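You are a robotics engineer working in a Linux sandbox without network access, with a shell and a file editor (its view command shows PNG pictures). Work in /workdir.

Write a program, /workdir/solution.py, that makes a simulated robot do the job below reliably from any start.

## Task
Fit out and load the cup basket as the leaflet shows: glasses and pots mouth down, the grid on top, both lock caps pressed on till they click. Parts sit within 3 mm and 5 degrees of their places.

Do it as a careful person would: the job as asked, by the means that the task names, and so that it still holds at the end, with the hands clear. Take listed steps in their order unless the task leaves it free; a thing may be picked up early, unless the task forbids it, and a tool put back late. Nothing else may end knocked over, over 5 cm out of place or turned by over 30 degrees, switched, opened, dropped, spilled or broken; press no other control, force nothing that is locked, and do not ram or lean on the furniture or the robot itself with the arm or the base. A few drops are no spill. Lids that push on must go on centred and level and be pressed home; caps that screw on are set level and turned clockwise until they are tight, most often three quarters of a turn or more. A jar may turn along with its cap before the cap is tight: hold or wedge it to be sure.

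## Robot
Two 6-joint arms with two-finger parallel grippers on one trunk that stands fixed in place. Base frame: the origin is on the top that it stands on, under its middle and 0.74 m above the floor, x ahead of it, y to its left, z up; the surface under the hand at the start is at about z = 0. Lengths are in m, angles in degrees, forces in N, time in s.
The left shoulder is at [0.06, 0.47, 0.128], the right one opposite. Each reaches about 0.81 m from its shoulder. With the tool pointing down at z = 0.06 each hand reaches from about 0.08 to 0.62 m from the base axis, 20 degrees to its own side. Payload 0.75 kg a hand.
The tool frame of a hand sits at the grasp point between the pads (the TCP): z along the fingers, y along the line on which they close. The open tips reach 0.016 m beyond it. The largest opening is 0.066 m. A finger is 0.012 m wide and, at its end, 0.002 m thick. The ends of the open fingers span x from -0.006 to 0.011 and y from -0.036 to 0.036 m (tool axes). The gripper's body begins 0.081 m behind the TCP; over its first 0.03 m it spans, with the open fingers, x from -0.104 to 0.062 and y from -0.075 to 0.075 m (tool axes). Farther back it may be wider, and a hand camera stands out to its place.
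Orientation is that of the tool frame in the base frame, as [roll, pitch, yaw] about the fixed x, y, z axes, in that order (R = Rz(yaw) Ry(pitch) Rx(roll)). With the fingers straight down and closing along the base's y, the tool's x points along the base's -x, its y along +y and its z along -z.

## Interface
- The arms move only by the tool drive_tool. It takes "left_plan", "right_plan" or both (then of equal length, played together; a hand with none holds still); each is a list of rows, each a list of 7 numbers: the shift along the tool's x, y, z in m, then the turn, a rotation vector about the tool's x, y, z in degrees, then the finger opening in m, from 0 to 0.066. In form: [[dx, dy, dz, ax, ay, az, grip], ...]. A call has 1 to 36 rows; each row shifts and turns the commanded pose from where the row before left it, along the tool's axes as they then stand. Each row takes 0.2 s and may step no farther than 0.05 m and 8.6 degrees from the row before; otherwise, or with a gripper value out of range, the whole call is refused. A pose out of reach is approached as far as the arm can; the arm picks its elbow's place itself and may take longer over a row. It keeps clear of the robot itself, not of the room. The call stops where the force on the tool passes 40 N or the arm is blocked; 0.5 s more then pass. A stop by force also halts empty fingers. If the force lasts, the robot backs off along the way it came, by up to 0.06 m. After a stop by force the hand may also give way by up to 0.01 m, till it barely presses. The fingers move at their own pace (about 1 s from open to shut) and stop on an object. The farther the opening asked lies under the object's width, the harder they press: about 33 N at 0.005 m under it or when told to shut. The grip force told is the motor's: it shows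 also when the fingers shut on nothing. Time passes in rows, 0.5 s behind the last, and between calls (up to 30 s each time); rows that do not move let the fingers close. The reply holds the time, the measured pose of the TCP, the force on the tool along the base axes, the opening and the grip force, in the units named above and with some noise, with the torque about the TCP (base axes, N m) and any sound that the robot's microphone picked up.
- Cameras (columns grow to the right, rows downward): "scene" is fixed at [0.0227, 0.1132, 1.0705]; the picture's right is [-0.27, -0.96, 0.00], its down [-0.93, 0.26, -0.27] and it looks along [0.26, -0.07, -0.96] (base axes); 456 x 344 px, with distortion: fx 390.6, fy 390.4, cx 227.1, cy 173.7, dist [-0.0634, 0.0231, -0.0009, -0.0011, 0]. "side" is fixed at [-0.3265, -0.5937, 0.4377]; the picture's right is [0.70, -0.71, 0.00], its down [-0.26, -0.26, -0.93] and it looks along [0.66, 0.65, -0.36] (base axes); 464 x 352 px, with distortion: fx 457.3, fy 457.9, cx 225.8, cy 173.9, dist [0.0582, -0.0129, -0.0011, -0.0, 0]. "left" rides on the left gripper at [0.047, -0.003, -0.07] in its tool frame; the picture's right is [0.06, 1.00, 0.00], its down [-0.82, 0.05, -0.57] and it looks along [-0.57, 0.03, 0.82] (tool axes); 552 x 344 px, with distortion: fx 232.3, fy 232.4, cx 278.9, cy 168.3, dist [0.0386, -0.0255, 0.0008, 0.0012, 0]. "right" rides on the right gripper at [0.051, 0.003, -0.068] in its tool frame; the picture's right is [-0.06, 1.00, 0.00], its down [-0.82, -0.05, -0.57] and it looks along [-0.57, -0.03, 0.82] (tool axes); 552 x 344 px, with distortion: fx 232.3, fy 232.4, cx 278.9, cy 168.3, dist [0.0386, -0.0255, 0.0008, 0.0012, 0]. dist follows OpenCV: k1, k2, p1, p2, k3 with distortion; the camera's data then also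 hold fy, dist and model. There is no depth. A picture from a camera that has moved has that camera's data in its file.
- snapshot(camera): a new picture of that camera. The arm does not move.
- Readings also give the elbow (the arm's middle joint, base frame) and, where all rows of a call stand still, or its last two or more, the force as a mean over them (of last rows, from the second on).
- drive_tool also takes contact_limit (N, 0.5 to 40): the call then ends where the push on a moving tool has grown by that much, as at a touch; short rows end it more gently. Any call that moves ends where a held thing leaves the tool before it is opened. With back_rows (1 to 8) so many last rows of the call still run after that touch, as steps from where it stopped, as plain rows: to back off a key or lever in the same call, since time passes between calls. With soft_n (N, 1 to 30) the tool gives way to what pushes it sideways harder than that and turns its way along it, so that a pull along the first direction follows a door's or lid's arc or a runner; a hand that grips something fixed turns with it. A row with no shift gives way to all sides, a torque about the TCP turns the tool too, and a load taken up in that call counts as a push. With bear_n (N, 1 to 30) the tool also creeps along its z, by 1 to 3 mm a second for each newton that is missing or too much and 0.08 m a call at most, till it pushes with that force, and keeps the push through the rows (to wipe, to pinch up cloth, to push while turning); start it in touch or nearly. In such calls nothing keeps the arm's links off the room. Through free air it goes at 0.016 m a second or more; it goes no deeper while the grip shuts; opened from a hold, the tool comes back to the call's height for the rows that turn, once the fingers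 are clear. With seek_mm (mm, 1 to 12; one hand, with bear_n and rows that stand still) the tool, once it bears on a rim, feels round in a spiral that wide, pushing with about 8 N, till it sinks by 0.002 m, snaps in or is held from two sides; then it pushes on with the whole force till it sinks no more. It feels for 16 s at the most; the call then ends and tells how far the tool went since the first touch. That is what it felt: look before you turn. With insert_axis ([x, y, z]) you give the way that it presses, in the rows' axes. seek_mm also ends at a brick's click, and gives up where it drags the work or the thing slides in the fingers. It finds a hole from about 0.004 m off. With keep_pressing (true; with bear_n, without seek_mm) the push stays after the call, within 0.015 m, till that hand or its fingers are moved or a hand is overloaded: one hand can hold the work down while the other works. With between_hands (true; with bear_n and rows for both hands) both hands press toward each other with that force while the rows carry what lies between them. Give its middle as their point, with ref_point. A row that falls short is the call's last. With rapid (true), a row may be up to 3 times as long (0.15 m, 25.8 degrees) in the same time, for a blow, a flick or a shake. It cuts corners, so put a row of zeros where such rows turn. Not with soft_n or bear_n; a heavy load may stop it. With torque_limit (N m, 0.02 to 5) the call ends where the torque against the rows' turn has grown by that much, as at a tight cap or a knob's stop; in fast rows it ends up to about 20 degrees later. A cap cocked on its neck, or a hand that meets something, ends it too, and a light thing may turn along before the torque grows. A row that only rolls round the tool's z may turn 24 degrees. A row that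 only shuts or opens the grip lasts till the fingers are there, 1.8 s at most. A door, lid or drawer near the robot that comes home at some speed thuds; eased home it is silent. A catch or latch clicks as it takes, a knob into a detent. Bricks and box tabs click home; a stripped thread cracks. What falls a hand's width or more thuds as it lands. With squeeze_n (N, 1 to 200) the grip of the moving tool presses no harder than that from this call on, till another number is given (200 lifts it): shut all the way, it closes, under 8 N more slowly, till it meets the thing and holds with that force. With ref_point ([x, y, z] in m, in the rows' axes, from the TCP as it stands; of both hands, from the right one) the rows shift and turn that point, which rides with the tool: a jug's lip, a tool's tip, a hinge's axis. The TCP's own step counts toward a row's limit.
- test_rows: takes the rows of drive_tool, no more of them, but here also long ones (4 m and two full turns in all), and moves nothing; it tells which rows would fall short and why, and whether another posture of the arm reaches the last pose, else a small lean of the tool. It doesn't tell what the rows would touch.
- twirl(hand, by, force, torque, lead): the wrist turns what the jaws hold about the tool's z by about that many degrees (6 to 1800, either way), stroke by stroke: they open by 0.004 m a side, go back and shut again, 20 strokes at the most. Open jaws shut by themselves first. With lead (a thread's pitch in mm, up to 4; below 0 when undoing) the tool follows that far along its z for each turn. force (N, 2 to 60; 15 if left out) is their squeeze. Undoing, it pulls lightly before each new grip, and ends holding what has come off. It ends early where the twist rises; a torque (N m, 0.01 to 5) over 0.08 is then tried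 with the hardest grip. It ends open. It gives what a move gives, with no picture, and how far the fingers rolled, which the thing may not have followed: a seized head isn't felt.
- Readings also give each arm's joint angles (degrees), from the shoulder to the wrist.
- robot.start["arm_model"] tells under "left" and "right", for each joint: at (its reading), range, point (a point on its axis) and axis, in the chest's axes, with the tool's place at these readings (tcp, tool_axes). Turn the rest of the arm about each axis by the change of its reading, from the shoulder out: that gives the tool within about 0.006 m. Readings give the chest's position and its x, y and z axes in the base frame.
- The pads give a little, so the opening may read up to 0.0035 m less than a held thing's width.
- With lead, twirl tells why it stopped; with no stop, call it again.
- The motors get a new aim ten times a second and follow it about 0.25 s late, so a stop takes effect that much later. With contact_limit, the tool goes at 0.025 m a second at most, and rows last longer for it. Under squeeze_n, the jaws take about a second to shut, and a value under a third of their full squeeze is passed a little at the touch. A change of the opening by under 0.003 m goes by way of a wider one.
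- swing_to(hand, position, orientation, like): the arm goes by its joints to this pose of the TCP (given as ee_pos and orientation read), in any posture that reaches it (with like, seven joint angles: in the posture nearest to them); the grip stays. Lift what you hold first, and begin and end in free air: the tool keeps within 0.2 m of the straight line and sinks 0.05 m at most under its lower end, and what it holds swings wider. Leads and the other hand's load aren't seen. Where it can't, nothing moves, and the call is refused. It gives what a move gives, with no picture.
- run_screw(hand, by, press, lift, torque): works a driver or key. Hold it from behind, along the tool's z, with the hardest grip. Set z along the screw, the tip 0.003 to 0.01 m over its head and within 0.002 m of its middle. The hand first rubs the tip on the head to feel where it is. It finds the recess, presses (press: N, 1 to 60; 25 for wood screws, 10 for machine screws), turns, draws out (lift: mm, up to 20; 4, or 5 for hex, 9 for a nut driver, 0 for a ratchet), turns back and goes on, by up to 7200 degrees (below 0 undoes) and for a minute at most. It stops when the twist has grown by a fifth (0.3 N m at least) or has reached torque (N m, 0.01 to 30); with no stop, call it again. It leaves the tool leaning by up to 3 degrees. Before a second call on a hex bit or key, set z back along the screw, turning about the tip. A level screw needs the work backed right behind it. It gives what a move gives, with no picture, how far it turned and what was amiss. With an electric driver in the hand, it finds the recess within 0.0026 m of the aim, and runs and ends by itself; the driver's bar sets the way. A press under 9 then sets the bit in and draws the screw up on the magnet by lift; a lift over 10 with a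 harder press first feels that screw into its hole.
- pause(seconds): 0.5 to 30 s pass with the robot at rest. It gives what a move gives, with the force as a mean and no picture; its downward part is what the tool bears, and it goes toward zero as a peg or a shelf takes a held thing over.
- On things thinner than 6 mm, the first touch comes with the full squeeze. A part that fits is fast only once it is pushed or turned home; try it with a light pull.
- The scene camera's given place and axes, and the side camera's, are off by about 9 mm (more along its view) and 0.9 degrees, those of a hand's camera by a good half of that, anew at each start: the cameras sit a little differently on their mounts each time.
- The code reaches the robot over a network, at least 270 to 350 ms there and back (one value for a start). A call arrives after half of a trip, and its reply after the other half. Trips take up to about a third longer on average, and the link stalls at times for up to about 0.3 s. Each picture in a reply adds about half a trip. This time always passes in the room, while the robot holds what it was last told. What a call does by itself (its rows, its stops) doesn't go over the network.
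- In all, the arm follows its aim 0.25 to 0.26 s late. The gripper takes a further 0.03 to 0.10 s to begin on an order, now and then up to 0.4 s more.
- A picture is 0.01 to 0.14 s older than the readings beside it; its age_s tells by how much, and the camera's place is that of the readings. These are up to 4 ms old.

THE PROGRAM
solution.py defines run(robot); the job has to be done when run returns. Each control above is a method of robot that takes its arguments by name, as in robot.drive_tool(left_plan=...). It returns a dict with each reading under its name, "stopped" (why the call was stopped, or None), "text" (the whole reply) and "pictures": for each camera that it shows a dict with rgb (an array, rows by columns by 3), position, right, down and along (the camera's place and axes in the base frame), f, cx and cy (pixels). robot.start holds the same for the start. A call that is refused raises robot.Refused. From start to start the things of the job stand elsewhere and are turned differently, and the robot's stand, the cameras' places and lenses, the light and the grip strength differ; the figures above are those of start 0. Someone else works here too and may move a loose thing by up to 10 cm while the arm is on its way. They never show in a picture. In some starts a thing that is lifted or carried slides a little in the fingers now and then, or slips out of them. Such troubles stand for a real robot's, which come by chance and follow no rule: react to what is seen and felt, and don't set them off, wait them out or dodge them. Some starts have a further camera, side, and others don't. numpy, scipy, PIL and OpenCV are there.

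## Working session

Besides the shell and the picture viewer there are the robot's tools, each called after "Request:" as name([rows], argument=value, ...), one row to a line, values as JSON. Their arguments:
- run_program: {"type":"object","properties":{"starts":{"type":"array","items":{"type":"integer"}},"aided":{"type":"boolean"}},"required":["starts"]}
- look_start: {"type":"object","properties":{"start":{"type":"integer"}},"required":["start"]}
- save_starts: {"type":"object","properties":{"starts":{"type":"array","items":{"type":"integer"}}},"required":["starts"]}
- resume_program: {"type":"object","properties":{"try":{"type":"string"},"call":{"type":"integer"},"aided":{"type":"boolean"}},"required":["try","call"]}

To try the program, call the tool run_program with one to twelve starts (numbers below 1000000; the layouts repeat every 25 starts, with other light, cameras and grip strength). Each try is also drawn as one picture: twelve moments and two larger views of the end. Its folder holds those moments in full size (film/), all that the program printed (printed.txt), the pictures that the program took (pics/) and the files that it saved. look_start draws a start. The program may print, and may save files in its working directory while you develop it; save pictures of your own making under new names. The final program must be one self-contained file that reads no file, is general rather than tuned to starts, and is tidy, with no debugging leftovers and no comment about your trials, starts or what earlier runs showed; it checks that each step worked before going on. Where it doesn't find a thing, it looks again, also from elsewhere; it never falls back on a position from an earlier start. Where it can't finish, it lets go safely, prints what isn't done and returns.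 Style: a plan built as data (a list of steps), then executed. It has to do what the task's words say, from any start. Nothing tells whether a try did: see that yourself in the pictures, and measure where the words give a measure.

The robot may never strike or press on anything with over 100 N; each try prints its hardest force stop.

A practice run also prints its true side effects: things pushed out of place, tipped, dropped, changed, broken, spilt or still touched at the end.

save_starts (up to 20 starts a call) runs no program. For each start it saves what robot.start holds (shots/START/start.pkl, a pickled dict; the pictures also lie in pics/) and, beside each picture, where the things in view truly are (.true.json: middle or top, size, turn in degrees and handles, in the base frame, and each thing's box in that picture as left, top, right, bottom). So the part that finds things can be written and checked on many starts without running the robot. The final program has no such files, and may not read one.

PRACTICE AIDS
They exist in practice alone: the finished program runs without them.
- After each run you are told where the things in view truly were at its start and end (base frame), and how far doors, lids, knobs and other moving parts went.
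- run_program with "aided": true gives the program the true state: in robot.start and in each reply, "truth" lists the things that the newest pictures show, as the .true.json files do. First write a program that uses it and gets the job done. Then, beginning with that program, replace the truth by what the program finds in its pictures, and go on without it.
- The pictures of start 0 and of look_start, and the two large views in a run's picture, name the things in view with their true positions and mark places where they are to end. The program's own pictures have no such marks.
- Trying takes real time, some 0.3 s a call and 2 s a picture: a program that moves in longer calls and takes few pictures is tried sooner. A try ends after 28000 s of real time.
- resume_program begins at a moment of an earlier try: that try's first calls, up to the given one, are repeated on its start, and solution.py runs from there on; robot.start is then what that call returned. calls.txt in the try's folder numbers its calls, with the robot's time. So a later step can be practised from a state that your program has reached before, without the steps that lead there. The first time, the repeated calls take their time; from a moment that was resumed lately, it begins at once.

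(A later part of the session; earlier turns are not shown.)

Request:
run_program(starts=[31,27,37,28,29,32], aided=true)

```text
start 31: the program ran to its end; ended at 1827 s after 1070 calls; force stops 0; side effects: none; picture: runs/030_start31/film.png
truly, at the start (base frame, m): 
truly, at the end (base frame, m): cup basket middle [0.346, 0.02, 0.048], turned -97.0 degrees; long divider middle [0.378, 0.016, 0.03], turned -97.0 degrees; cross divider middle [0.342, -0.014, 0.03], turned -7.0 degrees; long divider middle [0.315, 0.024, 0.03], turned -97.0 degrees; cross divider middle [0.351, 0.053, 0.03], turned -7.0 degrees; shot glass middle [0.284, 0.028, 0.038], turned 53.0 degrees; shot glass middle [0.291, 0.095, 0.038], turned 109.0 degrees; shot glass middle [0.275, -0.04, 0.038], turned -180.0 degrees; sauce pot middle [0.339, -0.046, 0.035], turned 8.0 degrees; sauce pot middle [0.354, 0.087, 0.035], turned 35.0 degrees; sauce pot middle [0.346, 0.019, 0.035], turned -58.0 degrees; cream pot middle [0.402, -0.055, 0.036], turned -41.0 degrees; cream pot middle [0.418, 0.08, 0.036], turned 94.0 degrees; cream pot middle [0.409, 0.013, 0.036], turned 128.0 degrees; cover grid middle [0.347, 0.021, 0.091], turned -97.0 degrees; lock cap middle [0.173, -0.002, 0.011], turned 173.0 degrees
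356 Trouble: the cream pot is not where it was.
393 Trouble: test drop cream pot.
636 Trouble: test drop sauce pot.
756 Trouble: a sauce pot does not sit right.
995 Trouble: test drop shot glass.
1314 Trouble: test drop lock cap.
1407 Trouble: the lock cap rests otherwise than it seemed.
1533 Trouble: the lock cap does not go in.
1582 Trouble: the lock cap does not go in.
1624 Trouble: the lock cap does not go in.
1670 Trouble: the lock cap does not go in.
1715 Trouble: the lock cap does not go in.
1752 Trouble: the lock cap does not go in.
1800 Trouble: the lock cap does not go in.
1827 Not done: the lock cap at x = 113, y = 0 mm in the basket.
1827 end t=1827 cpu=121 shots=381

start 27: the program ran to its end; ended at 1880 s after 963 calls; force stops 0; side effects: none; picture: runs/030_start27/film.png
truly, at the start (base frame, m): 
truly, at the end (base frame, m): cup basket middle [0.411, -0.054, 0.048], turned -97.0 degrees; long divider middle [0.443, -0.058, 0.03], turned -97.0 degrees; cross divider middle [0.407, -0.089, 0.03], turned -7.0 degrees; long divider middle [0.379, -0.051, 0.03], turned -97.0 degrees; cross divider middle [0.415, -0.021, 0.03], turned -6.0 degrees; shot glass middle [0.355, 0.021, 0.038], turned 97.0 degrees; shot glass middle [0.34, -0.114, 0.038], turned -93.0 degrees; shot glass middle [0.347, -0.047, 0.038], turned 80.0 degrees; sauce pot middle [0.404, -0.123, 0.035], turned -67.0 degrees; sauce pot middle [0.419, 0.013, 0.035], turned 51.0 degrees; sauce pot middle [0.411, -0.054, 0.035], turned -173.0 degrees; cream pot middle [0.474, -0.063, 0.036], turned -146.0 degrees; cream pot middle [0.482, 0.006, 0.036], turned 81.0 degrees; cream pot middle [0.467, -0.129, 0.036], turned 175.0 degrees; cover grid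 middle [0.411, -0.055, 0.091], turned -96.0 degrees; lock cap middle [0.424, 0.058, 0.091], turned -101.0 degrees
161 Trouble: something is in the way of the left hand.
274 slide [-60.  60.]
451 slide [ 55. -59.]
510 Trouble: the right arm stopped: stopped in row 7 (right hand): the held thing left the tool; the com
619 Trouble: the right arm stopped: stopped in row 9 (right hand): the held thing left the tool; the com
766 Trouble: the sauce pot is not where it was.
814 Trouble: test drop sauce pot.
1095 Trouble: test drop shot glass.
1337 slide [-18.   9.]
1388 slide [-3. 20.]
1464 Trouble: the left arm stopped: stopped in row 9 (left hand): the held thing left the tool; the comma
1574 Trouble: test drop lock cap.
1604 Trouble: the lock cap rests otherwise than it seemed.
1680 Trouble: the lock cap rests otherwise than it seemed.
1708 Trouble: the lock cap rests otherwise than it seemed.
1880 end t=1880 cpu=174 shots=301

start 37: the program ran to its end; ended at 1634 s after 956 calls; force stops 0; side effects: none; picture: runs/030_start37/film.png
truly, at the start (base frame, m): 
truly, at the end (base frame, m): cup basket middle [0.352, -0.009, 0.048], turned -92.0 degrees; long divider middle [0.384, -0.011, 0.03], turned -92.0 degrees; cross divider middle [0.352, -0.044, 0.03], turned -2.0 degrees; long divider middle [0.32, -0.008, 0.03], turned -92.0 degrees; cross divider middle [0.354, 0.024, 0.03], turned -2.0 degrees; shot glass middle [0.291, 0.061, 0.038], turned 82.0 degrees; shot glass middle [0.286, -0.074, 0.038], turned 31.0 degrees; shot glass middle [0.287, -0.007, 0.038], turned 83.0 degrees; sauce pot middle [0.35, -0.076, 0.035], turned 117.0 degrees; sauce pot middle [0.354, 0.06, 0.035], turned 130.0 degrees; sauce pot middle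 [0.353, -0.008, 0.035], turned 68.0 degrees; cream pot middle [0.415, -0.011, 0.036], turned -173.0 degrees; cream pot middle [0.414, -0.078, 0.036], turned -105.0 degrees; cream pot middle [0.419, 0.058, 0.036], turned 49.0 degrees; cover grid middle [0.111, 0.177, 0.016], turned 0.0 degrees; lock cap middle [0.197, -0.104, 0.009], turned 92.0 degrees
272 slide [-30.  40.]
451 Trouble: test drop cream pot.
706 Trouble: test drop sauce pot.
946 Trouble: test drop shot glass.
1070 Trouble: the right arm stopped: a pose was out of reach.
1256 Trouble: the grid does not go in.
1306 Trouble: the grid does not go in.
1353 Trouble: the grid does not go in.
1406 Trouble: the grid does not go in.
1453 Trouble: the grid does not go in.
1497 Trouble: the grid does not go in.
1544 Trouble: the grid does not go in.
1598 Trouble: the grid does not go in.
1634 Not done: the grid at x = 0, y = 0 mm in the basket.
1634 end t=1634 cpu=113 shots=361

start 28: the program ran to its end; ended at 2234 s after 863 calls; force stops 0; side effects: none; picture: runs/030_start28/film.png
truly, at the start (base frame, m): 
truly, at the end (base frame, m): 
345 Trouble: test drop cream pot.
1028 Trouble: no cream pot is found.
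1577 Trouble: no cream pot is found.
2139 Trouble: no cream pot is found.
2164 Trouble: no cream pot is found.
2176 Trouble: no cream pot is found.
2188 Trouble: no cream pot is found.
2201 Trouble: no cream pot is found.
2213 Trouble: no cream pot is found.
2234 Not done: the cream pot at x = 68, y = 64 mm in the basket.
2234 end t=2234 cpu=584 shots=371

start 29: the program ran to its end; ended at 1259 s after 704 calls; force stops 0; side effects: none; picture: runs/030_start29/film.png
truly, at the start (base frame, m): 
truly, at the end (base frame, m): cup basket middle [0.37, 0.06, 0.048], turned -78.0 degrees; long divider middle [0.402, 0.067, 0.03], turned -78.0 degrees; cross divider middle [0.378, 0.027, 0.03], turned 12.0 degrees; long divider middle [0.339, 0.054, 0.03], turned -78.0 degrees; cross divider middle [0.365, 0.093, 0.03], turned -168.0 degrees; shot glass middle [0.322, -0.019, 0.038], turned 97.0 degrees; shot glass middle [0.293, 0.114, 0.038], turned 124.0 degrees; shot glass middle [0.307, 0.048, 0.038], turned 112.0 degrees; sauce pot middle [0.384, -0.006, 0.035], turned 153.0 degrees; sauce pot middle [0.37, 0.061, 0.035], turned 93.0 degrees; sauce pot middle [0.356, 0.127, 0.035], turned 107.0 degrees; cream pot middle [0.433, 0.074, 0.036], turned 97.0 degrees; cream pot middle [0.42, 0.139, 0.036], turned -11.0 degrees; cream pot middle [0.447, 0.007, 0.036], turned 93.0 degrees; cover grid middle [0.37, 0.059, 0.091], turned -78.0 degrees; lock cap middle [0.393, -0.05, 0.091], turned -87.0 degrees
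324 Trouble: test drop cream pot.
548 Trouble: test drop sauce pot.
737 Trouble: test drop shot glass.
1036 Trouble: test drop lock cap.
1258 end t=1258 cpu=88 shots=248

start 32: the program ran to its end; ended at 4420 s after 1463 calls; force stops 0; side effects: jet block was pushed out of place; jet block is still touched; picture: runs/030_start32/film.png
truly, at the start (base frame, m): 
truly, at the end (base frame, m): cup basket middle [0.413, -0.031, 0.048], turned -92.0 degrees; long divider middle [0.381, -0.03, 0.03], turned -92.0 degrees; cross divider middle [0.413, -0.066, 0.03], turned -2.0 degrees; long divider middle [0.445, -0.033, 0.03], turned -92.0 degrees; cross divider middle [0.415, 0.002, 0.03], turned -2.0 degrees; shot glass middle [0.349, -0.029, 0.038], turned 80.0 degrees; shot glass middle [0.352, 0.04, 0.038], turned 180.0 degrees; shot glass middle [0.346, -0.097, 0.038], turned 4.0 degrees; sauce pot middle [0.414, -0.03, 0.035], turned 85.0 degrees; sauce pot middle [0.41, -0.098, 0.035], turned -80.0 degrees; sauce pot middle [0.416, 0.038, 0.035], turned 155.0 degrees; cream pot middle [0.48, 0.035, 0.036], turned -124.0 degrees; cream pot middle [0.476, -0.101, 0.036], turned 173.0 degrees; cream pot middle [0.477, -0.033, 0.036], turned -12.0 degrees; cover grid middle [0.412, -0.031, 0.091], turned -92.0 degrees; lock cap middle [0.198, -0.074, 0.009], turned -15.0 degrees
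230 slide [-18.  61.]
380 slide [ 11. -51.]
438 Trouble: test drop cream pot.
664 Trouble: test drop sauce pot.
938 Trouble: test drop shot glass.
1196 Trouble: a grid does not sit right.
1219 Trouble: the basket has been moved.
1236 Trouble: a cream pot is not made out in its place, a cream pot is not made out in its place, a cream
2262 Trouble: no cream pot is found.
3300 Trouble: no cream pot is found.
4398 Trouble: the cream pot is not made out in the fingers.
4410 Trouble: there is no room for the cream pot.
4411 Trouble: there is no room for the cream pot.
4413 Trouble: there is no room for the cream pot.
4415 Trouble: there is no room for the cream pot.
4420 Trouble: there is no room for the cream pot.
4420 Trouble: there is no room for the cream pot.
4420 Not done: the cream pot at x = -68, y = 64 mm in the basket.
4420 end t=4420 cpu=1726 shots=597
```

```bash
cd /workdir
./lg 030_start37 1180 1310 | grep -v "presence\|fit#.*check\|CHECK" | awk '!/fit#.*measure_load/ || NR%2' | cut -c1-190 | head -60; echo; ./lg 030_start32 1150 1222 | cut -c1-190 | tail -22
```

```text
1182    grip right 66.0 65.8 F [ 0.3  1.1 -1.8]
1182 STEP grid (0, 0, 73.5, 0) cpu 81
1182    go right [311.  -84.  212.4] [57. 71. 75.  0. 68. -1.]
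1185    go left [280.1 109.6 228. ] [-59.  84.  89.  -0.  58.   0.]
1186    go left [280.  431.8 228. ] [-10. 104. 104.   0.  91. -10.]
1192    go right [ 270.5 -149.3  173.6] [ 56.  95. 118.   3.  25.  -4.]
1193   pick left grid [230.3 245.2   3.   21.5   0.4] lean 10 at [ 0.  0. 17.] cost 7.4
1193    go left [202.5 260.3 148.6] [-64.  97. 114.  11.  73. -89.]
1199    settle left [ 1.6 -0.7 -1.4  4.1  0.2  1.5] F [ 0.7 -0.3  1.8]
1199     fit#834 grasp grid[224] 313/314 grid[225] 218/218 [-0.1  0.2  0.2  0.   1.4 -0.5]
1199     fit#835 grasp grid[225] 218/218 [ 0.   0.1 -0.  -0.2  0.   0.3]
1200    settle left [ 1.2 -0.5 -0.2  1.9 -1.1 -0.3] F [-1.2  1.2  1. ]
1205    settle left [-0.1 -0.9 -0.2  3.4  1.5 -2.7] F [ 0.1 -0.4 -1.3]
1207    grip left 0 13.3 F [ 1.5 -2.   1. ]
1208    go left [349.3  -9.4 145.9] [-57.  40.  37.  -6.  85.  35.]
1214     fit#840 measure_load basket[226] 0/0 grid[226] 155/163 grid.rim[227] 95/113 [ 4.8 -1.7  1.3 -1.5 -4.9 -4.5 -0.1 -0.1 -0.2  1.7  1.4 -0.8]
1226    settle left [-0.8  0.6 -1.4 -5.3 -3.6  0.2] F [-0.3  0.5 -0.7]
1226     fit#844 measure_load basket[228] 0/0 grid[228] 162/165 grid.rim[229] 119/131 [ 4.2 -1.4  1.4 -1.2 -6.3 -1.1 -0.   0.   0.1  0.4  0.8  0.6]
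1226   miss [ 1.6  0.6 23.4  2.9 -1.9 -1.7] F [-0.3  0.5 -0.7] pad [ 0.2  0.  17.3] w 13.3
1236    settle left [-0.4 -0.3 -0.8 -0.7  0.1 -3.6] F [ 0.1  1.1 -0.4]
1236     fit#849 measure_load basket[230] 0/0 grid[230] 162/165 grid.rim[231] 120/133 [ 3.9 -1.7  1.3 -1.8 -6.4  0.2 -0.  -0.   0.   0.3 -0.3  0.8]
1236   miss [ 0.8 -0.3 23.9  0.6 -0.3  3.6] F [ 0.1  1.1 -0.4] pad [ 0.2  0.  17.3] w 13.3
1239     fit#855 measure_load basket[232] 0/0 grid[232] 165/165 grid.rim[233] 131/145 [ 3.5 -1.5  1.1 -0.9 -5.8 -0.   0.  -0.   0.   0.9  7.6  1.5]
1239   miss [ 1.9  0.3 16.8  2.6 -1.4  7.2] F [ 3.1 -4.6  8.3] pad [ 0.2  0.1 17.2] w 13.3
1243    settle left [ 0.1 -0.3  0.8  0.3 -4.4 -5.2] F [ 4.6 -6.5 -1.5]
1243     fit#860 measure_load basket[234] 0/0 grid[234] 163/165 grid.rim[235] 121/135 [ 4.  -1.9  0.9 -2.1 -5.8  0.1  0.   0.  -0.  -0.1  0.3  0.2]
1243   miss [-0.1 -0.1 22.5 -1.3 -5.1  5. ] F [ 4.6 -6.5 -1.5] pad [ 0.2  0.  17.2] w 13.3
1246     fit#864 measure_load basket[236] 0/0 grid[236] 164/165 grid.rim[237] 129/144 [ 3.7 -1.7  1.3 -1.1 -6.1 -0.1 -0.  -0.   0.   0.6  4.4  0.2]
1246   miss [ 1.2  0.2 16.8  1.  -1.7  5.3] F [ 0.6 -0.1  8.4] pad [ 0.2  0.1 17.2] w 13.3
1252    settle left [ 0.2 -0.2  0.9  1.4  0.5  4.6] F [ 0.1 -0.5 -3. ]
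1252     fit#869 measure_load basket[238] 0/0 grid[238] 162/165 grid.rim[239] 121/134 [ 4.  -1.9  1.1 -3.  -5.2 -0.1  0.   0.  -0.  -0.2  0.5  0.3]
1252   miss [-0.3 -0.1 22.7 -0.6  0.1 -3.4] F [ 0.1 -0.5 -3. ] pad [ 0.2  0.  17.2] w 13.3
1256     fit#883 measure_load basket[240] 0/0 grid[240] 161/162 grid.rim[241] 129/144 [  3.4  -1.4   1.1  -1.1  -5.2   0.1  -0.    0.    0.1  -0.  -10.1   1.1]
1256   miss [ 1.5  0.9 16.6  6.7 -1.4  0.4] F [ 2.5 -2.  12.5] pad [ 0.2  0.  17.2] w 13.3
1256 TROUBLE the grid does not go in
1262    go left [280.  431.8 228. ] [-10. 104. 104.   0.  91. -10.]
1266    go right [307.2 -90.9 272.1] [57. 67. 55.  0. 90. -1.]
1268 STEP grid (0, 0, 73.5, 0) cpu 88
1268    go right [ 270.3 -149.6  173.7] [ 56.  96. 118.   3.  25.  -4.]
1271    go left [349.5  -9.5 146.1] [-57.  41.  39.  -7.  83.  36.]
1276     fit#890 measure_load basket[243] 0/0 grid[243] 157/162 grid.rim[244] 93/112 [ 4.8 -2.2  1.2 -2.5 -4.3 -2.   0.   0.  -0.  -1.1  1.8 -0.4]
1281    settle left [ 0.3  0.2  0.8  2.2  0.2 -0.2] F [ 2.4 -3.7 -3. ]
1281     fit#896 measure_load basket[245] 0/0 grid[245] 158/162 grid.rim[246] 119/133 [ 4.1 -2.   1.1 -2.9 -5.6  0.4 -0.  -0.   0.1  0.8  0.   0.4]
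1281   miss [ 1.2 -0.2 22.6 -1.6  1.3 -2.2] F [ 2.4 -3.7 -3. ] pad [ 0.2  0.  17.2] w 13.3
1284    settle left [ 0.1  0.2  1.3 -0.5  1.4  0.5] F [ 7.4 -9.1 -0.6]
1284     fit#901 measure_load basket[247] 0/0 grid[247] 157/162 grid.rim[248] 122/135 [ 3.8 -1.9  1.1 -2.9 -4.8  0.4  0.   0.  -0.   0.1 -0.  -0.1]
1284   miss [ 0.5  0.4 21.7 -1.5  0.  -1.5] F [ 7.4 -9.1 -0.6] pad [ 0.2  0.  17.2] w 13.3
1288     fit#905 measure_load basket[249] 0/0 grid[249] 163/163 grid.rim[250] 128/142 [ 3.7 -1.2  1.1 -0.8 -6.5  0.1 -0.  -0.   0.   0.3  8.1 -0.2]
1288   miss [ 0.2  0.2 16.9  7.1 -0.4  5.6] F [ 2.8 -3.4 -0.5] pad [ 0.2  0.  17.1] w 13.3
1291    settle left [ 0.1 -0.1  1.  -4.  -1.8 -3.4] F [-4.6  5.7 -2.5]
1291     fit#910 measure_load basket[251] 0/0 grid[251] 162/163 grid.rim[252] 122/135 [ 3.7 -1.8  1.2 -2.7 -5.5  0.   0.   0.  -0.  -0.1 -0.4 -0.1]
1291   miss [ 0.2  0.2 22.2  3.  -3.5  5.2] F [-4.6  5.7 -2.5] pad [ 0.2  0.  17.1] w 13.3
1294     fit#916 measure_load basket[253] 0/0 grid[253] 161/162 grid.rim[254] 128/142 [ 3.2 -1.1  1.   0.1 -6.7  0.2 -0.  -0.   0.   0.1  8.5  1.2]
1294   miss [ 1.7  0.8 16.8  5.3 -0.9  8.5] F [-0.6  0.7  3.4] pad [ 0.2  0.  17.1] w 13.3
1302    settle left [ 0.1 -0.2 -0.9  1.8 -0.2  0.2] F [-2.8  3.  -3.4]
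1302     fit#921 measure_load basket[255] 0/0 grid[255] 160/162 grid.rim[256] 121/133 [ 4.2 -1.7  1.4 -2.5 -5.8  0.5  0.  -0.   0.   0.2 -0.4 -0.1]
1302   miss [-0.7  0.2 23.7 -1.2 -1.4  0. ] F [-2.8  3.  -3.4] pad [ 0.2  0.  17.1] w 13.3
1306     fit#925 measure_load basket[257] 0/0 grid[257] 160/162 grid.rim[258] 131/145 [ 3.4 -1.3  1.  -0.6 -5.9 -0.  -0.  -0.   0.  -1.4  5.4 -0.2]
1306   miss [ 2.7  3.3 16.6  8.8 -1.1  2.3] F [ 1.1 -1.1 12.6] pad [ 0.2  0.1 17.1] w 13.3
1306 TROUBLE the grid does not go in

1164   miss [-1.4  1.3 22.9 -7.7  0.4  1.2] F [ 3.  -2.8  1.7] pad [ 0.8  0.1 17.2] w 13.4
1178    settle left [ 1.1 -0.2 -1.3  1.5  1.8  1.7] F [ 6.3 -8.7  0. ]
1178     fit#887 measure_load basket[224] 0/0 grid[224] 146/148 grid.rim[225] 107/111 [ 0.5 -3.4 -0.3 -3.7  6.9 -3.1 -0.  -0.  -0.   0.8 -0.3 -0. ]
1178     fit#888 measure_load basket[224] 0/0 grid[224] 151/153 grid.rim[225] 107/111 [  0.5  -3.4  -0.2  -3.7   6.7  -3.3  -0.    0.   -0.    0.5 -20.1  -0. ]
1178   miss [-0.4 -0.3 24.4  9.   4.5 -0.1] F [ 6.3 -8.7  0. ] pad [ 0.8  0.1 17.2] w 13.4
1185     fit#908 measure_load basket[226] 0/0 grid[226] 147/147 grid.rim[227] 115/117 [ 0.4 -3.1 -0.1 -4.5  8.1 -3.6 -0.   0.   0.  -0.1  0.2 -0.1]
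1185     fit#909 measure_load basket[226] 0/0 grid[226] 146/147 grid.rim[227] 115/117 [  0.3  -3.1  -0.1  -4.4   8.3  -3.5  -0.    0.    0.   -0.1 -19.9  -0.1]
1185   miss [ 1.9 -1.1  6.7  7.7 -6.8  2.7] F [  8.2 -10.   -0.3] pad [ 0.9  0.  17.2] w 13.4
1192    grip left 21.4 21.5 F [ 6.4 -8.7  0.5]
1196    grip left 66.0 66.0 F [ 2.3 -2.4  2.2]
1196     fit#929 check basket[228] 0/0 grid[228] 323/324 grid.rim[229] 132/133 [  0.2  -3.1   0.2  -2.    9.3  -3.9  -7.4  -1.7  -3.7 -28.1 -19.4 -13.3]
1196     fit#930 check basket[228] 0/0 grid[228] 323/324 grid.rim[229] 132/133 [  0.3  -3.2   0.2  -2.    9.   -4.1  -1.4  -0.2  -3.6 -28.  -19.3 -13.3]
1196     presence grid 0.74
1196   CHECK grid [ -8.2   1.3  -4.  -26.1 -28.7  -9.5] False
1196 TROUBLE a grid does not sit right
1196    go right [ 279.9 -434.1  228. ] [ 10. 104. 104.   0.  91.  10.]
1204    go left [342.7  69.6 263.9] [-55.  64.  55.  -0.  80.   0.]
1211 STEP grid (0, 0, 73.5, 0) cpu 122
1211    go left [365.3  48.7 216.3] [-54.  59.  56.  -0.  74.   0.]
1216    go right [ 336.8 -135.7  217.7] [51. 81. 87.  0. 56. -1.]
1219 TROUBLE the basket has been moved
1219    go right [ 279.9 -434.1  228. ] [ 10. 104. 104.   0.  91.  10.]
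```

```bash
cd /workdir && wc -l src/*.py && cat src/g_job.py
```

```text
   99 src/a_geometry.py
  236 src/b_shapes.py
  306 src/c_vision.py
  210 src/d_arm.py
  119 src/e_planner.py
  340 src/f_bench.py
  453 src/g_job.py
 1763 total
# ---------------------------------------------------------------- the job

# A part and its place in the basket, whose x runs from post to post and whose y points to the back row.
Step = namedtuple('Step', 'shape x y z turn')

PLAN = (
    [Step(LONG_DIVIDER, 0, y, FLOOR, 0) for y in (32, -32)]
    + [Step(CROSS_DIVIDER, x, 0, FLOOR, 90) for x in (34, -34)]
    + [Step(CREAM_POT, x, 64, FLOOR, 0) for x in (-68, 0, 68)]
    + [Step(SAUCE_POT, x, 0, FLOOR, 0) for x in (-68, 0, 68)]
    + [Step(GLASS, x, -64, FLOOR, 0) for x in (-68, 0, 68)]
    + [Step(GRID, 0, 0, POST_TOP, 0)]
    + [Step(CAP, x, 0, POST_TOP + GRID_PLATE, 0) for x in (-PIN_X, PIN_X)])

ATTEMPTS = 16
SURVEYS = 3
# A divider goes in one end first: its slide along, its height over the rim and its tilt in degrees.
DIVIDER_WAY_IN = ((-2, 4, 0), (-2, 4, 3), (-2, 0, 3), (2, 0, 3), (2, -6, 0), (0, -9, 0))
PRESS_FORCE = 34.0
SLIDE_LIMIT = 42.0

Move = namedtuple('Move', 'cost arm thing take leave')


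def place_of(step):
    return shift(step.x, step.y, step.z) @ turn(Z, step.turn)


def sits_right(step, frame):
    """Whether a pose in the basket is the step's place, with room left for the error of measuring."""
    error = inv(place_of(step)) @ frame
    swivel = 0 if isinstance(step.shape, Round) else wrapped(bearing(error[:, 0]), 180)
    return norm(error[:2, 3]) < (2.1 if step.shape in CUPS else 2.9) and abs(error[2, 3]) < 2.6 and tilt(error) < 4 and abs(swivel) < 2


class Job(Bench):
    """Takes the parts to their places."""

    def __init__(self, robot):
        super().__init__(robot)
        self.home = None
        self.doubted = None
        self.tried = []

    # ------------------------------------------------------------ choosing moves

    def takes(self, things):
        """The moves, as yet without an end, with which a free hand can take one of the things."""
        moves = []
        for thing, arm in itertools.product(things, [arm for arm in self.arms if not arm.load]):
            cloud = cloud_of(self.standing(but=thing))
            holds = [(cost, best_hold(arm, thing.shape, thing.frame, grip, cloud, taking=True)) for cost, grip in grips_of(thing)]
            moves += [Move(cost + take.cost + 15 * self.tries(take), arm, thing, take, None) for cost, take in holds if take]
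        return moves

    def tries(self, hold):
        """How often the hand has been sent to this very hold."""
        return sum(norm(to_twist(inv(tool) @ hold.frame @ hold.tool) / (1, 1, 1, 15, 15, 15)) < 10 for tool in self.tried)

    def best_move(self, takes, goal):
        """The easiest of these takes that can end at the goal; None if there is none."""
        moves = []
        for move in takes:
            cloud = cloud_of(self.standing(but=move.thing))
            leave = best_hold(move.arm, move.thing.shape, goal, move.take.tool, cloud, taking=False)
            if leave:
                moves.append(move._replace(cost=move.cost + leave.cost, leave=leave))
        return min(moves, key=lambda move: move.cost, default=None)

    def hindrances(self, things):
        """The other round parts that crowd one of the things, the nearest first."""
        gaps = {other: clearance(things, cloud_of([other])) for other in self.loose
                if isinstance(other.shape, Round) and other not in things}
        return sorted((other for other in gaps if gaps[other] < 30), key=gaps.get)

    def free_spots(self, shape):
        """Poses at which a part could stand free on the table, those between the arms first."""
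        cloud = cloud_of(self.standing())
        spots = sorted(lattice(range(110, 480, 30), range(-330, 331, 30), (TABLE,)), key=lambda spot: norm(spot - 200 * X))
        return (shift(*spot) for spot in spots if clearance([Thing(shape, shift(*spot))], cloud) > 38)

    def relay_move(self, takes, goal):
        """A move that stands a part where the goal can be reached from, or else lays it where it can be stood up."""
        shape = takes[0].thing.shape
        standing = [(spot, goal) for spot in self.free_spots(shape)]
        lying = [(spot @ stance, spot) for spot, _ in standing[::5] for stance in shape.fallen[::3]]
        for frame, onward in standing + lying * any(not upright(move.thing.frame) for move in takes):
            move = self.best_move(takes, frame)
            if move and self.best_move(self.takes([Thing(shape, frame)]), onward):
                return move
        return None

    def leave_hold(self, arm, goal):
        """How the arm can leave its load at the goal as it holds it now; None if it can't."""
        return best_hold(arm, arm.load.shape, goal, inv(arm.load.frame), cloud_of(self.standing()), taking=False)

    def slide_to(self, offset):
        """A way to slide the basket to so many mm from where it first stood; None if there is none."""
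        slide = shift(*self.home + offset - self.basket.frame[:2, 3])
        others = cloud_of(self.fixed + self.rack + self.loose + [self.leaflet])
        path = [Thing(BASKET, shift(*share * slide[:2, 3]) @ self.basket.frame) for share in (0.25, 0.5, 0.75, 1)]
        if clearance(path, others) < min(clearance([self.basket], others) - 1, 12):
            return None
        moves = [move._replace(leave=move.take._replace(frame=slide @ move.take.frame)) for move in self.takes([self.basket])
                 if move.arm.reaches(slide @ move.take.frame @ move.take.tool)]
        return min(moves, key=lambda move: move.cost, default=None)

    def slide_move(self, step, holders):
        """The slide that brings the step's place within reach of an (arm, grip) pair; None if there is none."""
        others = cloud_of(self.fixed + self.rack + self.loose + [self.leaflet])
        carried = cloud_of([self.basket] + self.contents())
        holders = {(arm, grip.tobytes()): (arm, grip) for arm, grip in holders}.values()
        offsets = lattice(range(-150, 151, 10), range(-150, 151, 10))
        for offset in sorted(offsets[norm(offsets, axis=1) < (SLIDE_LIMIT if step.shape in CUPS else 150)], key=norm):
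            slide = shift(*self.home + offset - self.basket.frame[:2, 3])
            goal, cloud = slide @ self.basket.frame @ place_of(step), np.vstack([others, carry(slide, carried)])
            if any(best_hold(arm, step.shape, goal, grip, cloud, taking=False, spare=15) for arm, grip in holders):
                move = self.slide_to(offset)
                if move:
                    return move
        return None

    # ------------------------------------------------------------ handling

    def watch(self, arm, shape, holds):
        """Set the other hand where it sees the basket and is out of the way of these holds."""
        hand, leave = hand_shape(round(WIDE)), holds[-1]
        reserved = [Thing(hand, tool) for hold in holds for tool in
                    (hold.frame @ hold.tool, shift(z=60) @ hold.frame @ hold.tool, shift(z=120) @ hold.frame @ hold.tool)]
        reserved += [Thing(hand, hold.frame @ hold.tool @ LOOK_BACK) for hold in holds[:-1]]
        reserved.append(Thing(shape, shift(z=SAFE_HEIGHT - leave.frame[2, 3]) @ leave.frame))
        heading = bearing(leave.frame[:, 1]) if shape in DIVIDERS else None
        watcher = self.other(arm)
        target = carry(self.basket.frame, (75 if shape is CAP else 45) * Z)
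        tool = viewpoint(watcher, target, 290, 36 if shape is GRID else 46, self.standing() + reserved, heading)
        if norm(to_twist(inv(watcher.tool) @ tool) / (1, 1, 1, 5, 5, 5)) > 25:
            if apart(arm.tool, self.basket.frame) < 300:
                self.rest(arm)
            self.go(watcher, tool)

    def grasp(self, move):
        """Close the fingers on a thing, looking at it on the way down; returns it as the hand holds it."""
        arm, shape, hold, looks = move.arm, move.thing.shape, move.take, []
        covers, slack = [thing for thing in self.standing(but=move.thing) if thing.shape is not RACK], resting_slack(hold.frame)
        self.tried.append(hold.frame @ hold.tool)
        if shape in DIVIDERS:
            self.aim_camera(arm, carry(hold.frame, 25 * Z), 230, 62, bearing(hold.frame[:, 1]))
            looks.append(arm.snap())
        self.go(arm, hold.frame @ hold.tool @ LOOK_BACK)
        looks.append(arm.snap())
        self.loose = [thing for thing in self.loose if thing is not move.thing]
        if isinstance(shape, Perforated):
            thing = track_mesh(looks[0], shape, hold.frame, covers)
        else:
            guesses = nudged(hold.frame, 24 if shape in DIVIDERS else 12, 12, 1.2)
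            thing = fit(looks, shape, best_of(looks, shape, guesses, covers), slack, covers)
        if presence(looks, thing, covers) < 0.25:
            raise Trouble(f'the {shape.name} is not where it was')
        above = shift(z=cloud_of([thing])[:, 2].max() - carry(thing.frame @ hold.tool, PAD)[2] + 14)
        arm.opening = shape.grip.opening
        arm.settle(above @ thing.frame @ hold.tool, 3, pace=14)
        looks.append(arm.snap())
        frame = best_of(looks, shape, nudged(thing.frame, 4, 4, 1), covers)
        frame = fit(looks, shape, frame, slack, covers, spans=(8 if shape in DIVIDERS else 5, 4, 3, 2)).frame
        thing = fit(looks[-1:], shape, frame, slack / 10, covers, spans=(3, 2))
        if presence(looks[-1:], thing, covers) < 0.25:
            raise Trouble(f'the {shape.name} is not where it was')
        if shape is CAP and self.upset:
            self.confirm_stance(looks, thing, covers)
        arm.settle(above @ thing.frame @ hold.tool, 1.5)
        arm.settle(thing.frame @ hold.tool, 1.0)
        arm.grip(0)
        if not arm.holds(shape):
            raise Trouble(f'the fingers missed the {shape.name}')
        off_centre = carry(inv(arm.tool) @ thing.frame @ hold.tool, PAD) - PAD
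        return Thing(shape, shift(*off_centre * (1, 0, 1)) @ inv(hold.tool))

    def confirm_stance(self, looks, thing, covers):
        """From afar a cap looks much the same whichever way it rests; close pictures tell."""
        frames = itertools.islice(scan(looks, thing.shape, self.stances(thing.shape), thing.middle[:2], 0), 12)
        seen = max(filter(None, (identify(looks, thing.shape, frame, covers) for frame in frames)),
                   key=lambda option: option.quality, default=thing)
        if seen.frame[:, 2] @ thing.frame[:, 2] < 0.95:
            self.loose, self.doubted = self.loose + [seen], None
            raise Trouble(f'the {thing.shape.name} rests otherwise than it seemed')

    def pick(self, move):
        self.doubted = move.thing.frame
        move.arm.load = self.grasp(move)
        move.arm.creep(shift(z=move.thing.shape.grip.entry + 4) @ move.arm.tool, pace=6)
        self.doubted = None

    def slide_basket(self, move):
        arm, slide = move.arm, move.leave.frame @ inv(move.take.frame)
        self.rest(self.other(arm))
        self.grasp(move)
        arm.creep(slide @ arm.tool, pace=3)
        self.basket.frame = slide @ self.basket.frame
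        self.let_go(arm)
        self.find_basket()

    def measure_load(self, arm, at_basket=True):
        """Find anew how the part sits in the fingers."""
        shape = arm.load.shape
        if not arm.holds(shape):
            raise Trouble(f'the {shape.name} has slipped')
        shots = self.look(arm, arm.bulk(arm.tool)[1:]) if at_basket else [arm.snap()]
        pivot, swing = carry(inv(arm.load.frame), PAD), 0 if shape is CAP else 180
        along = 7.5 if isinstance(shape, Round) else 15
        slides = lattice(around_zero(-along, along, 1.5), (0,), around_zero(-12, 6, 1.5))
        frames = np.concatenate([slid(twisted(arm.tool @ arm.load.frame, np.r_[0, 0, 0, angle * Y], pivot), slides)
                                 for angle in around_zero(-swing, swing, 20)])
        slack = (2, 0.3, 2, 8, 5 + swing / 5, 0.01 if isinstance(shape, Round) else 8)
        if at_basket:
            found = self.measure(shots, shape, frames, slack, pivot)
        else:
            found = max((fit(shots, shape, frame, slack, spans=(4, 3, 2), pivot=pivot)
                         for frame in (frames[0], best_of(shots, shape, frames))), key=lambda thing: thing.quality)
        if found.quality < 0.35:
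            raise Trouble(f'the {shape.name} is not made out in the fingers')
        arm.load.frame = inv(arm.tool) @ found.frame

    def miss(self, arm, place):
        """Measure how far the load lies from a pose in the basket, as a twist."""
        self.measure_load(arm)
        return to_twist(inv(self.basket.frame @ place) @ arm.tool @ arm.load.frame)

    def put(self, arm, place):
        """Lower the load into its place in the basket."""
        shape, grip = arm.load.shape, arm.load.shape.grip

        def tool_at(height, along=0, degrees=0):
            return self.basket.frame @ place @ shift(along, 0, height) @ turn(Y, degrees) @ inv(arm.load.frame)

        def line_up(height):
            for _ in range(4):
                arm.settle(tool_at(height), 0.6, arm.load.frame[:3, 3])
                miss = self.miss(arm, place)
                if np.all(abs(miss[:2]) + (0, abs(miss[5]) * shape.radius / 1000) < grip.play) and abs(miss[4]) < 30:
                    return

        def goes_in():
            line_up(grip.entry + 4)
            way = DIVIDER_WAY_IN if shape in DIVIDERS else ((0, -8, 0),)
            arm.creep(*[tool_at(grip.entry + height, along, degrees) for along, height, degrees in way], pace=2)
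            miss = self.miss(arm, place)
            return miss[2] + abs(miss[4]) * shape.radius / 1000 < grip.entry - 3

        def lands():
            line_up(4.5)
            arm.creep(tool_at(-1), pace=3)
            return apart(arm.tool @ arm.load.frame, self.basket.frame @ place) < 1.2

        self.go(arm, tool_at(grip.entry + 24))
        self.measure_load(arm)
        if shape in CUPS:
            arm.settle(tool_at(grip.entry + 4), 1.2, arm.load.frame[:3, 3])
            self.measure_load(arm)
            any(lands() for _ in range(4))
        elif not any(goes_in() for _ in range(3)):
            raise Trouble(f'the {shape.name} does not go in')
        elif shape is CAP:
            self.press(arm, tool_at(2))
        else:
            arm.creep(tool_at(-1.5), pace=3)

    def press(self, arm, tool):
        """Push down from the pose, a little harder each time, till the cap has clicked; then ease off."""
        heard = ''
        for depth in range(0, 40, 2):
            clicked = 'snap' in heard or 'click' in heard
            heard += arm.follow([shift(z=-depth) @ tool])
            if clicked or arm.force[2] > PRESS_FORCE:
                break
        arm.creep(arm.tool)

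    def set_down(self, arm, frame):
        """Stand the load on the table."""
        shape = arm.load.shape
        self.rest(self.other(arm))
        self.go(arm, shift(z=50) @ frame @ inv(arm.load.frame))
        self.measure_load(arm, at_basket=False)
        arm.settle(shift(z=16) @ frame @ inv(arm.load.frame), 1)
        arm.creep(shift(z=-4) @ frame @ inv(arm.load.frame), pace=2)
        self.let_go(arm)
        self.loose.append(Thing(shape, frame))

    def let_go(self, arm):
        arm.load = None
        arm.grip(min(arm.width + RELEASE + 1, WIDE))
        arm.creep(shift(z=45) @ arm.tool, pace=7)
        arm.grip(WIDE)

    def check(self, arm, steps):
        """Measure parts in their places. One that does not sit right counts as loose, one that is not there as lost."""
        shots = self.look(arm, [Thing(step.shape, self.basket.frame @ place_of(step)) for step in steps])
        faults = []
        for step in steps:
            self.fitted.pop(step, None)
            guesses = nudged(self.basket.frame @ place_of(step), 7.5, 7.5, 1.5)
            part = self.measure(shots, step.shape, guesses, (2, 2, 2, 20, 20, 20))
            if presence(shots, part, [self.basket] + self.contents()) < 0.5:
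                faults.append(f'a {step.shape.name} is not made out in its place')
            elif not sits_right(step, inv(self.basket.frame) @ part.frame):
                self.loose.append(part)
                faults.append(f'a {step.shape.name} does not sit right')
            else:
                self.fitted[step] = Thing(step.shape, inv(self.basket.frame) @ part.frame)
                if step.shape is GRID:
                    self.basket = Thing(COVERED_BASKET, part.frame @ inv(place_of(step)))
        if faults:
            raise Trouble(', '.join(faults))

    def audit(self, steps):
        """Look into the basket from both sides and check these steps."""
        for arm in sorted(self.arms, key=lambda arm: apart(arm.tool, self.basket.frame)):
            self.aim_camera(arm, carry(self.basket.frame, 45 * Z), 270, 54)
        self.check(self.arms[0], steps)

    # ------------------------------------------------------------ steps

    def fetch(self, step):
        """Pick up a part for the step, or bring it or the basket within reach first."""
        things = [thing for thing in self.loose if thing.shape is step.shape]
        things = [thing for thing in things if apart(thing.frame, self.basket.frame) < 120] or things
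        if not things:
            raise Trouble(f'no {step.shape.name} is found')
        goal, takes = self.basket.frame @ place_of(step), self.takes(things)
        ready = [move for move in takes if upright(move.thing.frame)]
        move = self.best_move(ready, goal)
        if move:
            self.watch(move.arm, step.shape, [move.take, move.leave])
            self.pick(move)
            self.deliver(move.arm, step, move.leave)
            return
        move = ready and step.shape is not CAP and self.slide_move(step, [(move.arm, move.take.tool) for move in ready])
        if move:
            self.slide_basket(move)
            return
        takes = takes or self.takes(self.hindrances(things)[:1])
        move = takes and isinstance(step.shape, Round) and self.relay_move(takes, goal)
        if not move:
            raise Trouble(f'the {step.shape.name} or its place is out of reach')
        self.rest(self.other(move.arm))
        self.pick(move)
        self.set_down(move.arm, move.leave.frame)

    def deliver(self, arm, step, hold):
        self.put(arm, inv(self.basket.frame) @ hold.frame)
        self.let_go(arm)
        self.check(arm, [step])

    def advance(self, step):
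        """Do what comes next for the step, from the state that things are in."""
        self.basket.frame = levelled(self.basket.frame, TABLE)
        arm = next((arm for arm in self.arms if arm.load), None)
        if arm is None:
            strayed = step.shape in CUPS and norm(self.basket.frame[:2, 3] - self.home) > SLIDE_LIMIT + 4
            move = strayed and self.slide_to(np.zeros(2))
            if move:
                self.slide_basket(move)
            if step.shape is GRID:
                self.audit([done for done in self.fitted if done.shape in CUPS])
            self.fetch(step)
            return
        hold = self.leave_hold(arm, self.basket.frame @ place_of(step))
        if hold:
            self.watch(arm, step.shape, [hold])
            self.deliver(arm, step, hold)
            return
        move = step.shape is not CAP and self.slide_move(step, [(arm, inv(arm.load.frame))])
        if move:
            self.slide_basket(move)
        else:
            self.put_aside(arm)

    def put_aside(self, arm):
        holds = (self.leave_hold(arm, spot) for spot in self.free_spots(arm.load.shape))
        hold = next(filter(None, holds), None)
        if hold is None:
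            raise Trouble(f'there is no room for the {arm.load.shape.name}')
        self.set_down(arm, hold.frame)

    def back_off(self, arm):
        """Let go of what is not held properly, and rise into free air."""
        if arm.load and not arm.holds(arm.load.shape):
            arm.load, self.doubted, self.last_fall = None, arm.tool, arm.tool
        if arm.load is None and arm.opening == 0:
            arm.grip(min(arm.width + RELEASE + 1, WIDE))
        rise = SAFE_HEIGHT - lowest(arm.bulk(arm.tool))
        if rise > 10:
            arm.creep(shift(z=rise) @ arm.tool, pace=6)
        if arm.load is None and arm.opening < WIDE:
            arm.grip(WIDE)

    def recover(self, step):
        """Get clear after trouble and see where things stand now."""
        for arm in self.arms:
            self.back_off(arm)
        self.find_basket()
        if self.doubted is not None:
            self.loose = [thing for thing in self.loose if apart(thing.frame, self.doubted) > 130]
            self.inspect(self.doubted[:2, 3], self.missing())
            self.doubted = None
        if step.shape in self.missing() and not any(arm.load for arm in self.arms):
            with contextlib.suppress(Trouble):
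                self.audit([step])
        if self.missing() and self.vain_surveys < SURVEYS:
            self.survey()

    def execute(self, plan):
        """Always work on the first step that is not done, till all are done or one has used up its attempts."""
        attempts, troubled = dict.fromkeys(plan, ATTEMPTS), False
        while True:
            step = next((step for step in plan if step not in self.fitted), None)
            if step is None or not attempts[step]:
                return
            attempts[step] -= 1
            try:
                if self.home is None:
                    self.calibrate()
                    self.home = self.basket.frame[:2, 3]
                    self.survey()
                elif troubled:
                    self.recover(step)
                else:
                    self.advance(step)
                troubled = False
            except Trouble as trouble:
                print(f'Trouble: {trouble}.')
                troubled = True

    def withdraw(self):
        """Set down what is still held, and take the hands clear."""
        for arm in self.arms * 3:
            try:
                self.back_off(arm)
                if arm.load:
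                    self.put_aside(arm)
                self.rest(arm)
            except Trouble as trouble:
                print(f'Trouble: {trouble}.')


def run(robot):
    job = Job(robot)
    try:
        job.execute(PLAN)
    finally:
        job.withdraw()
    for step in PLAN:
        if step not in job.fitted:
            print(f'Not done: the {step.shape.name} at x = {step.x:.0f}, y = {step.y:.0f} mm in the basket.')
```

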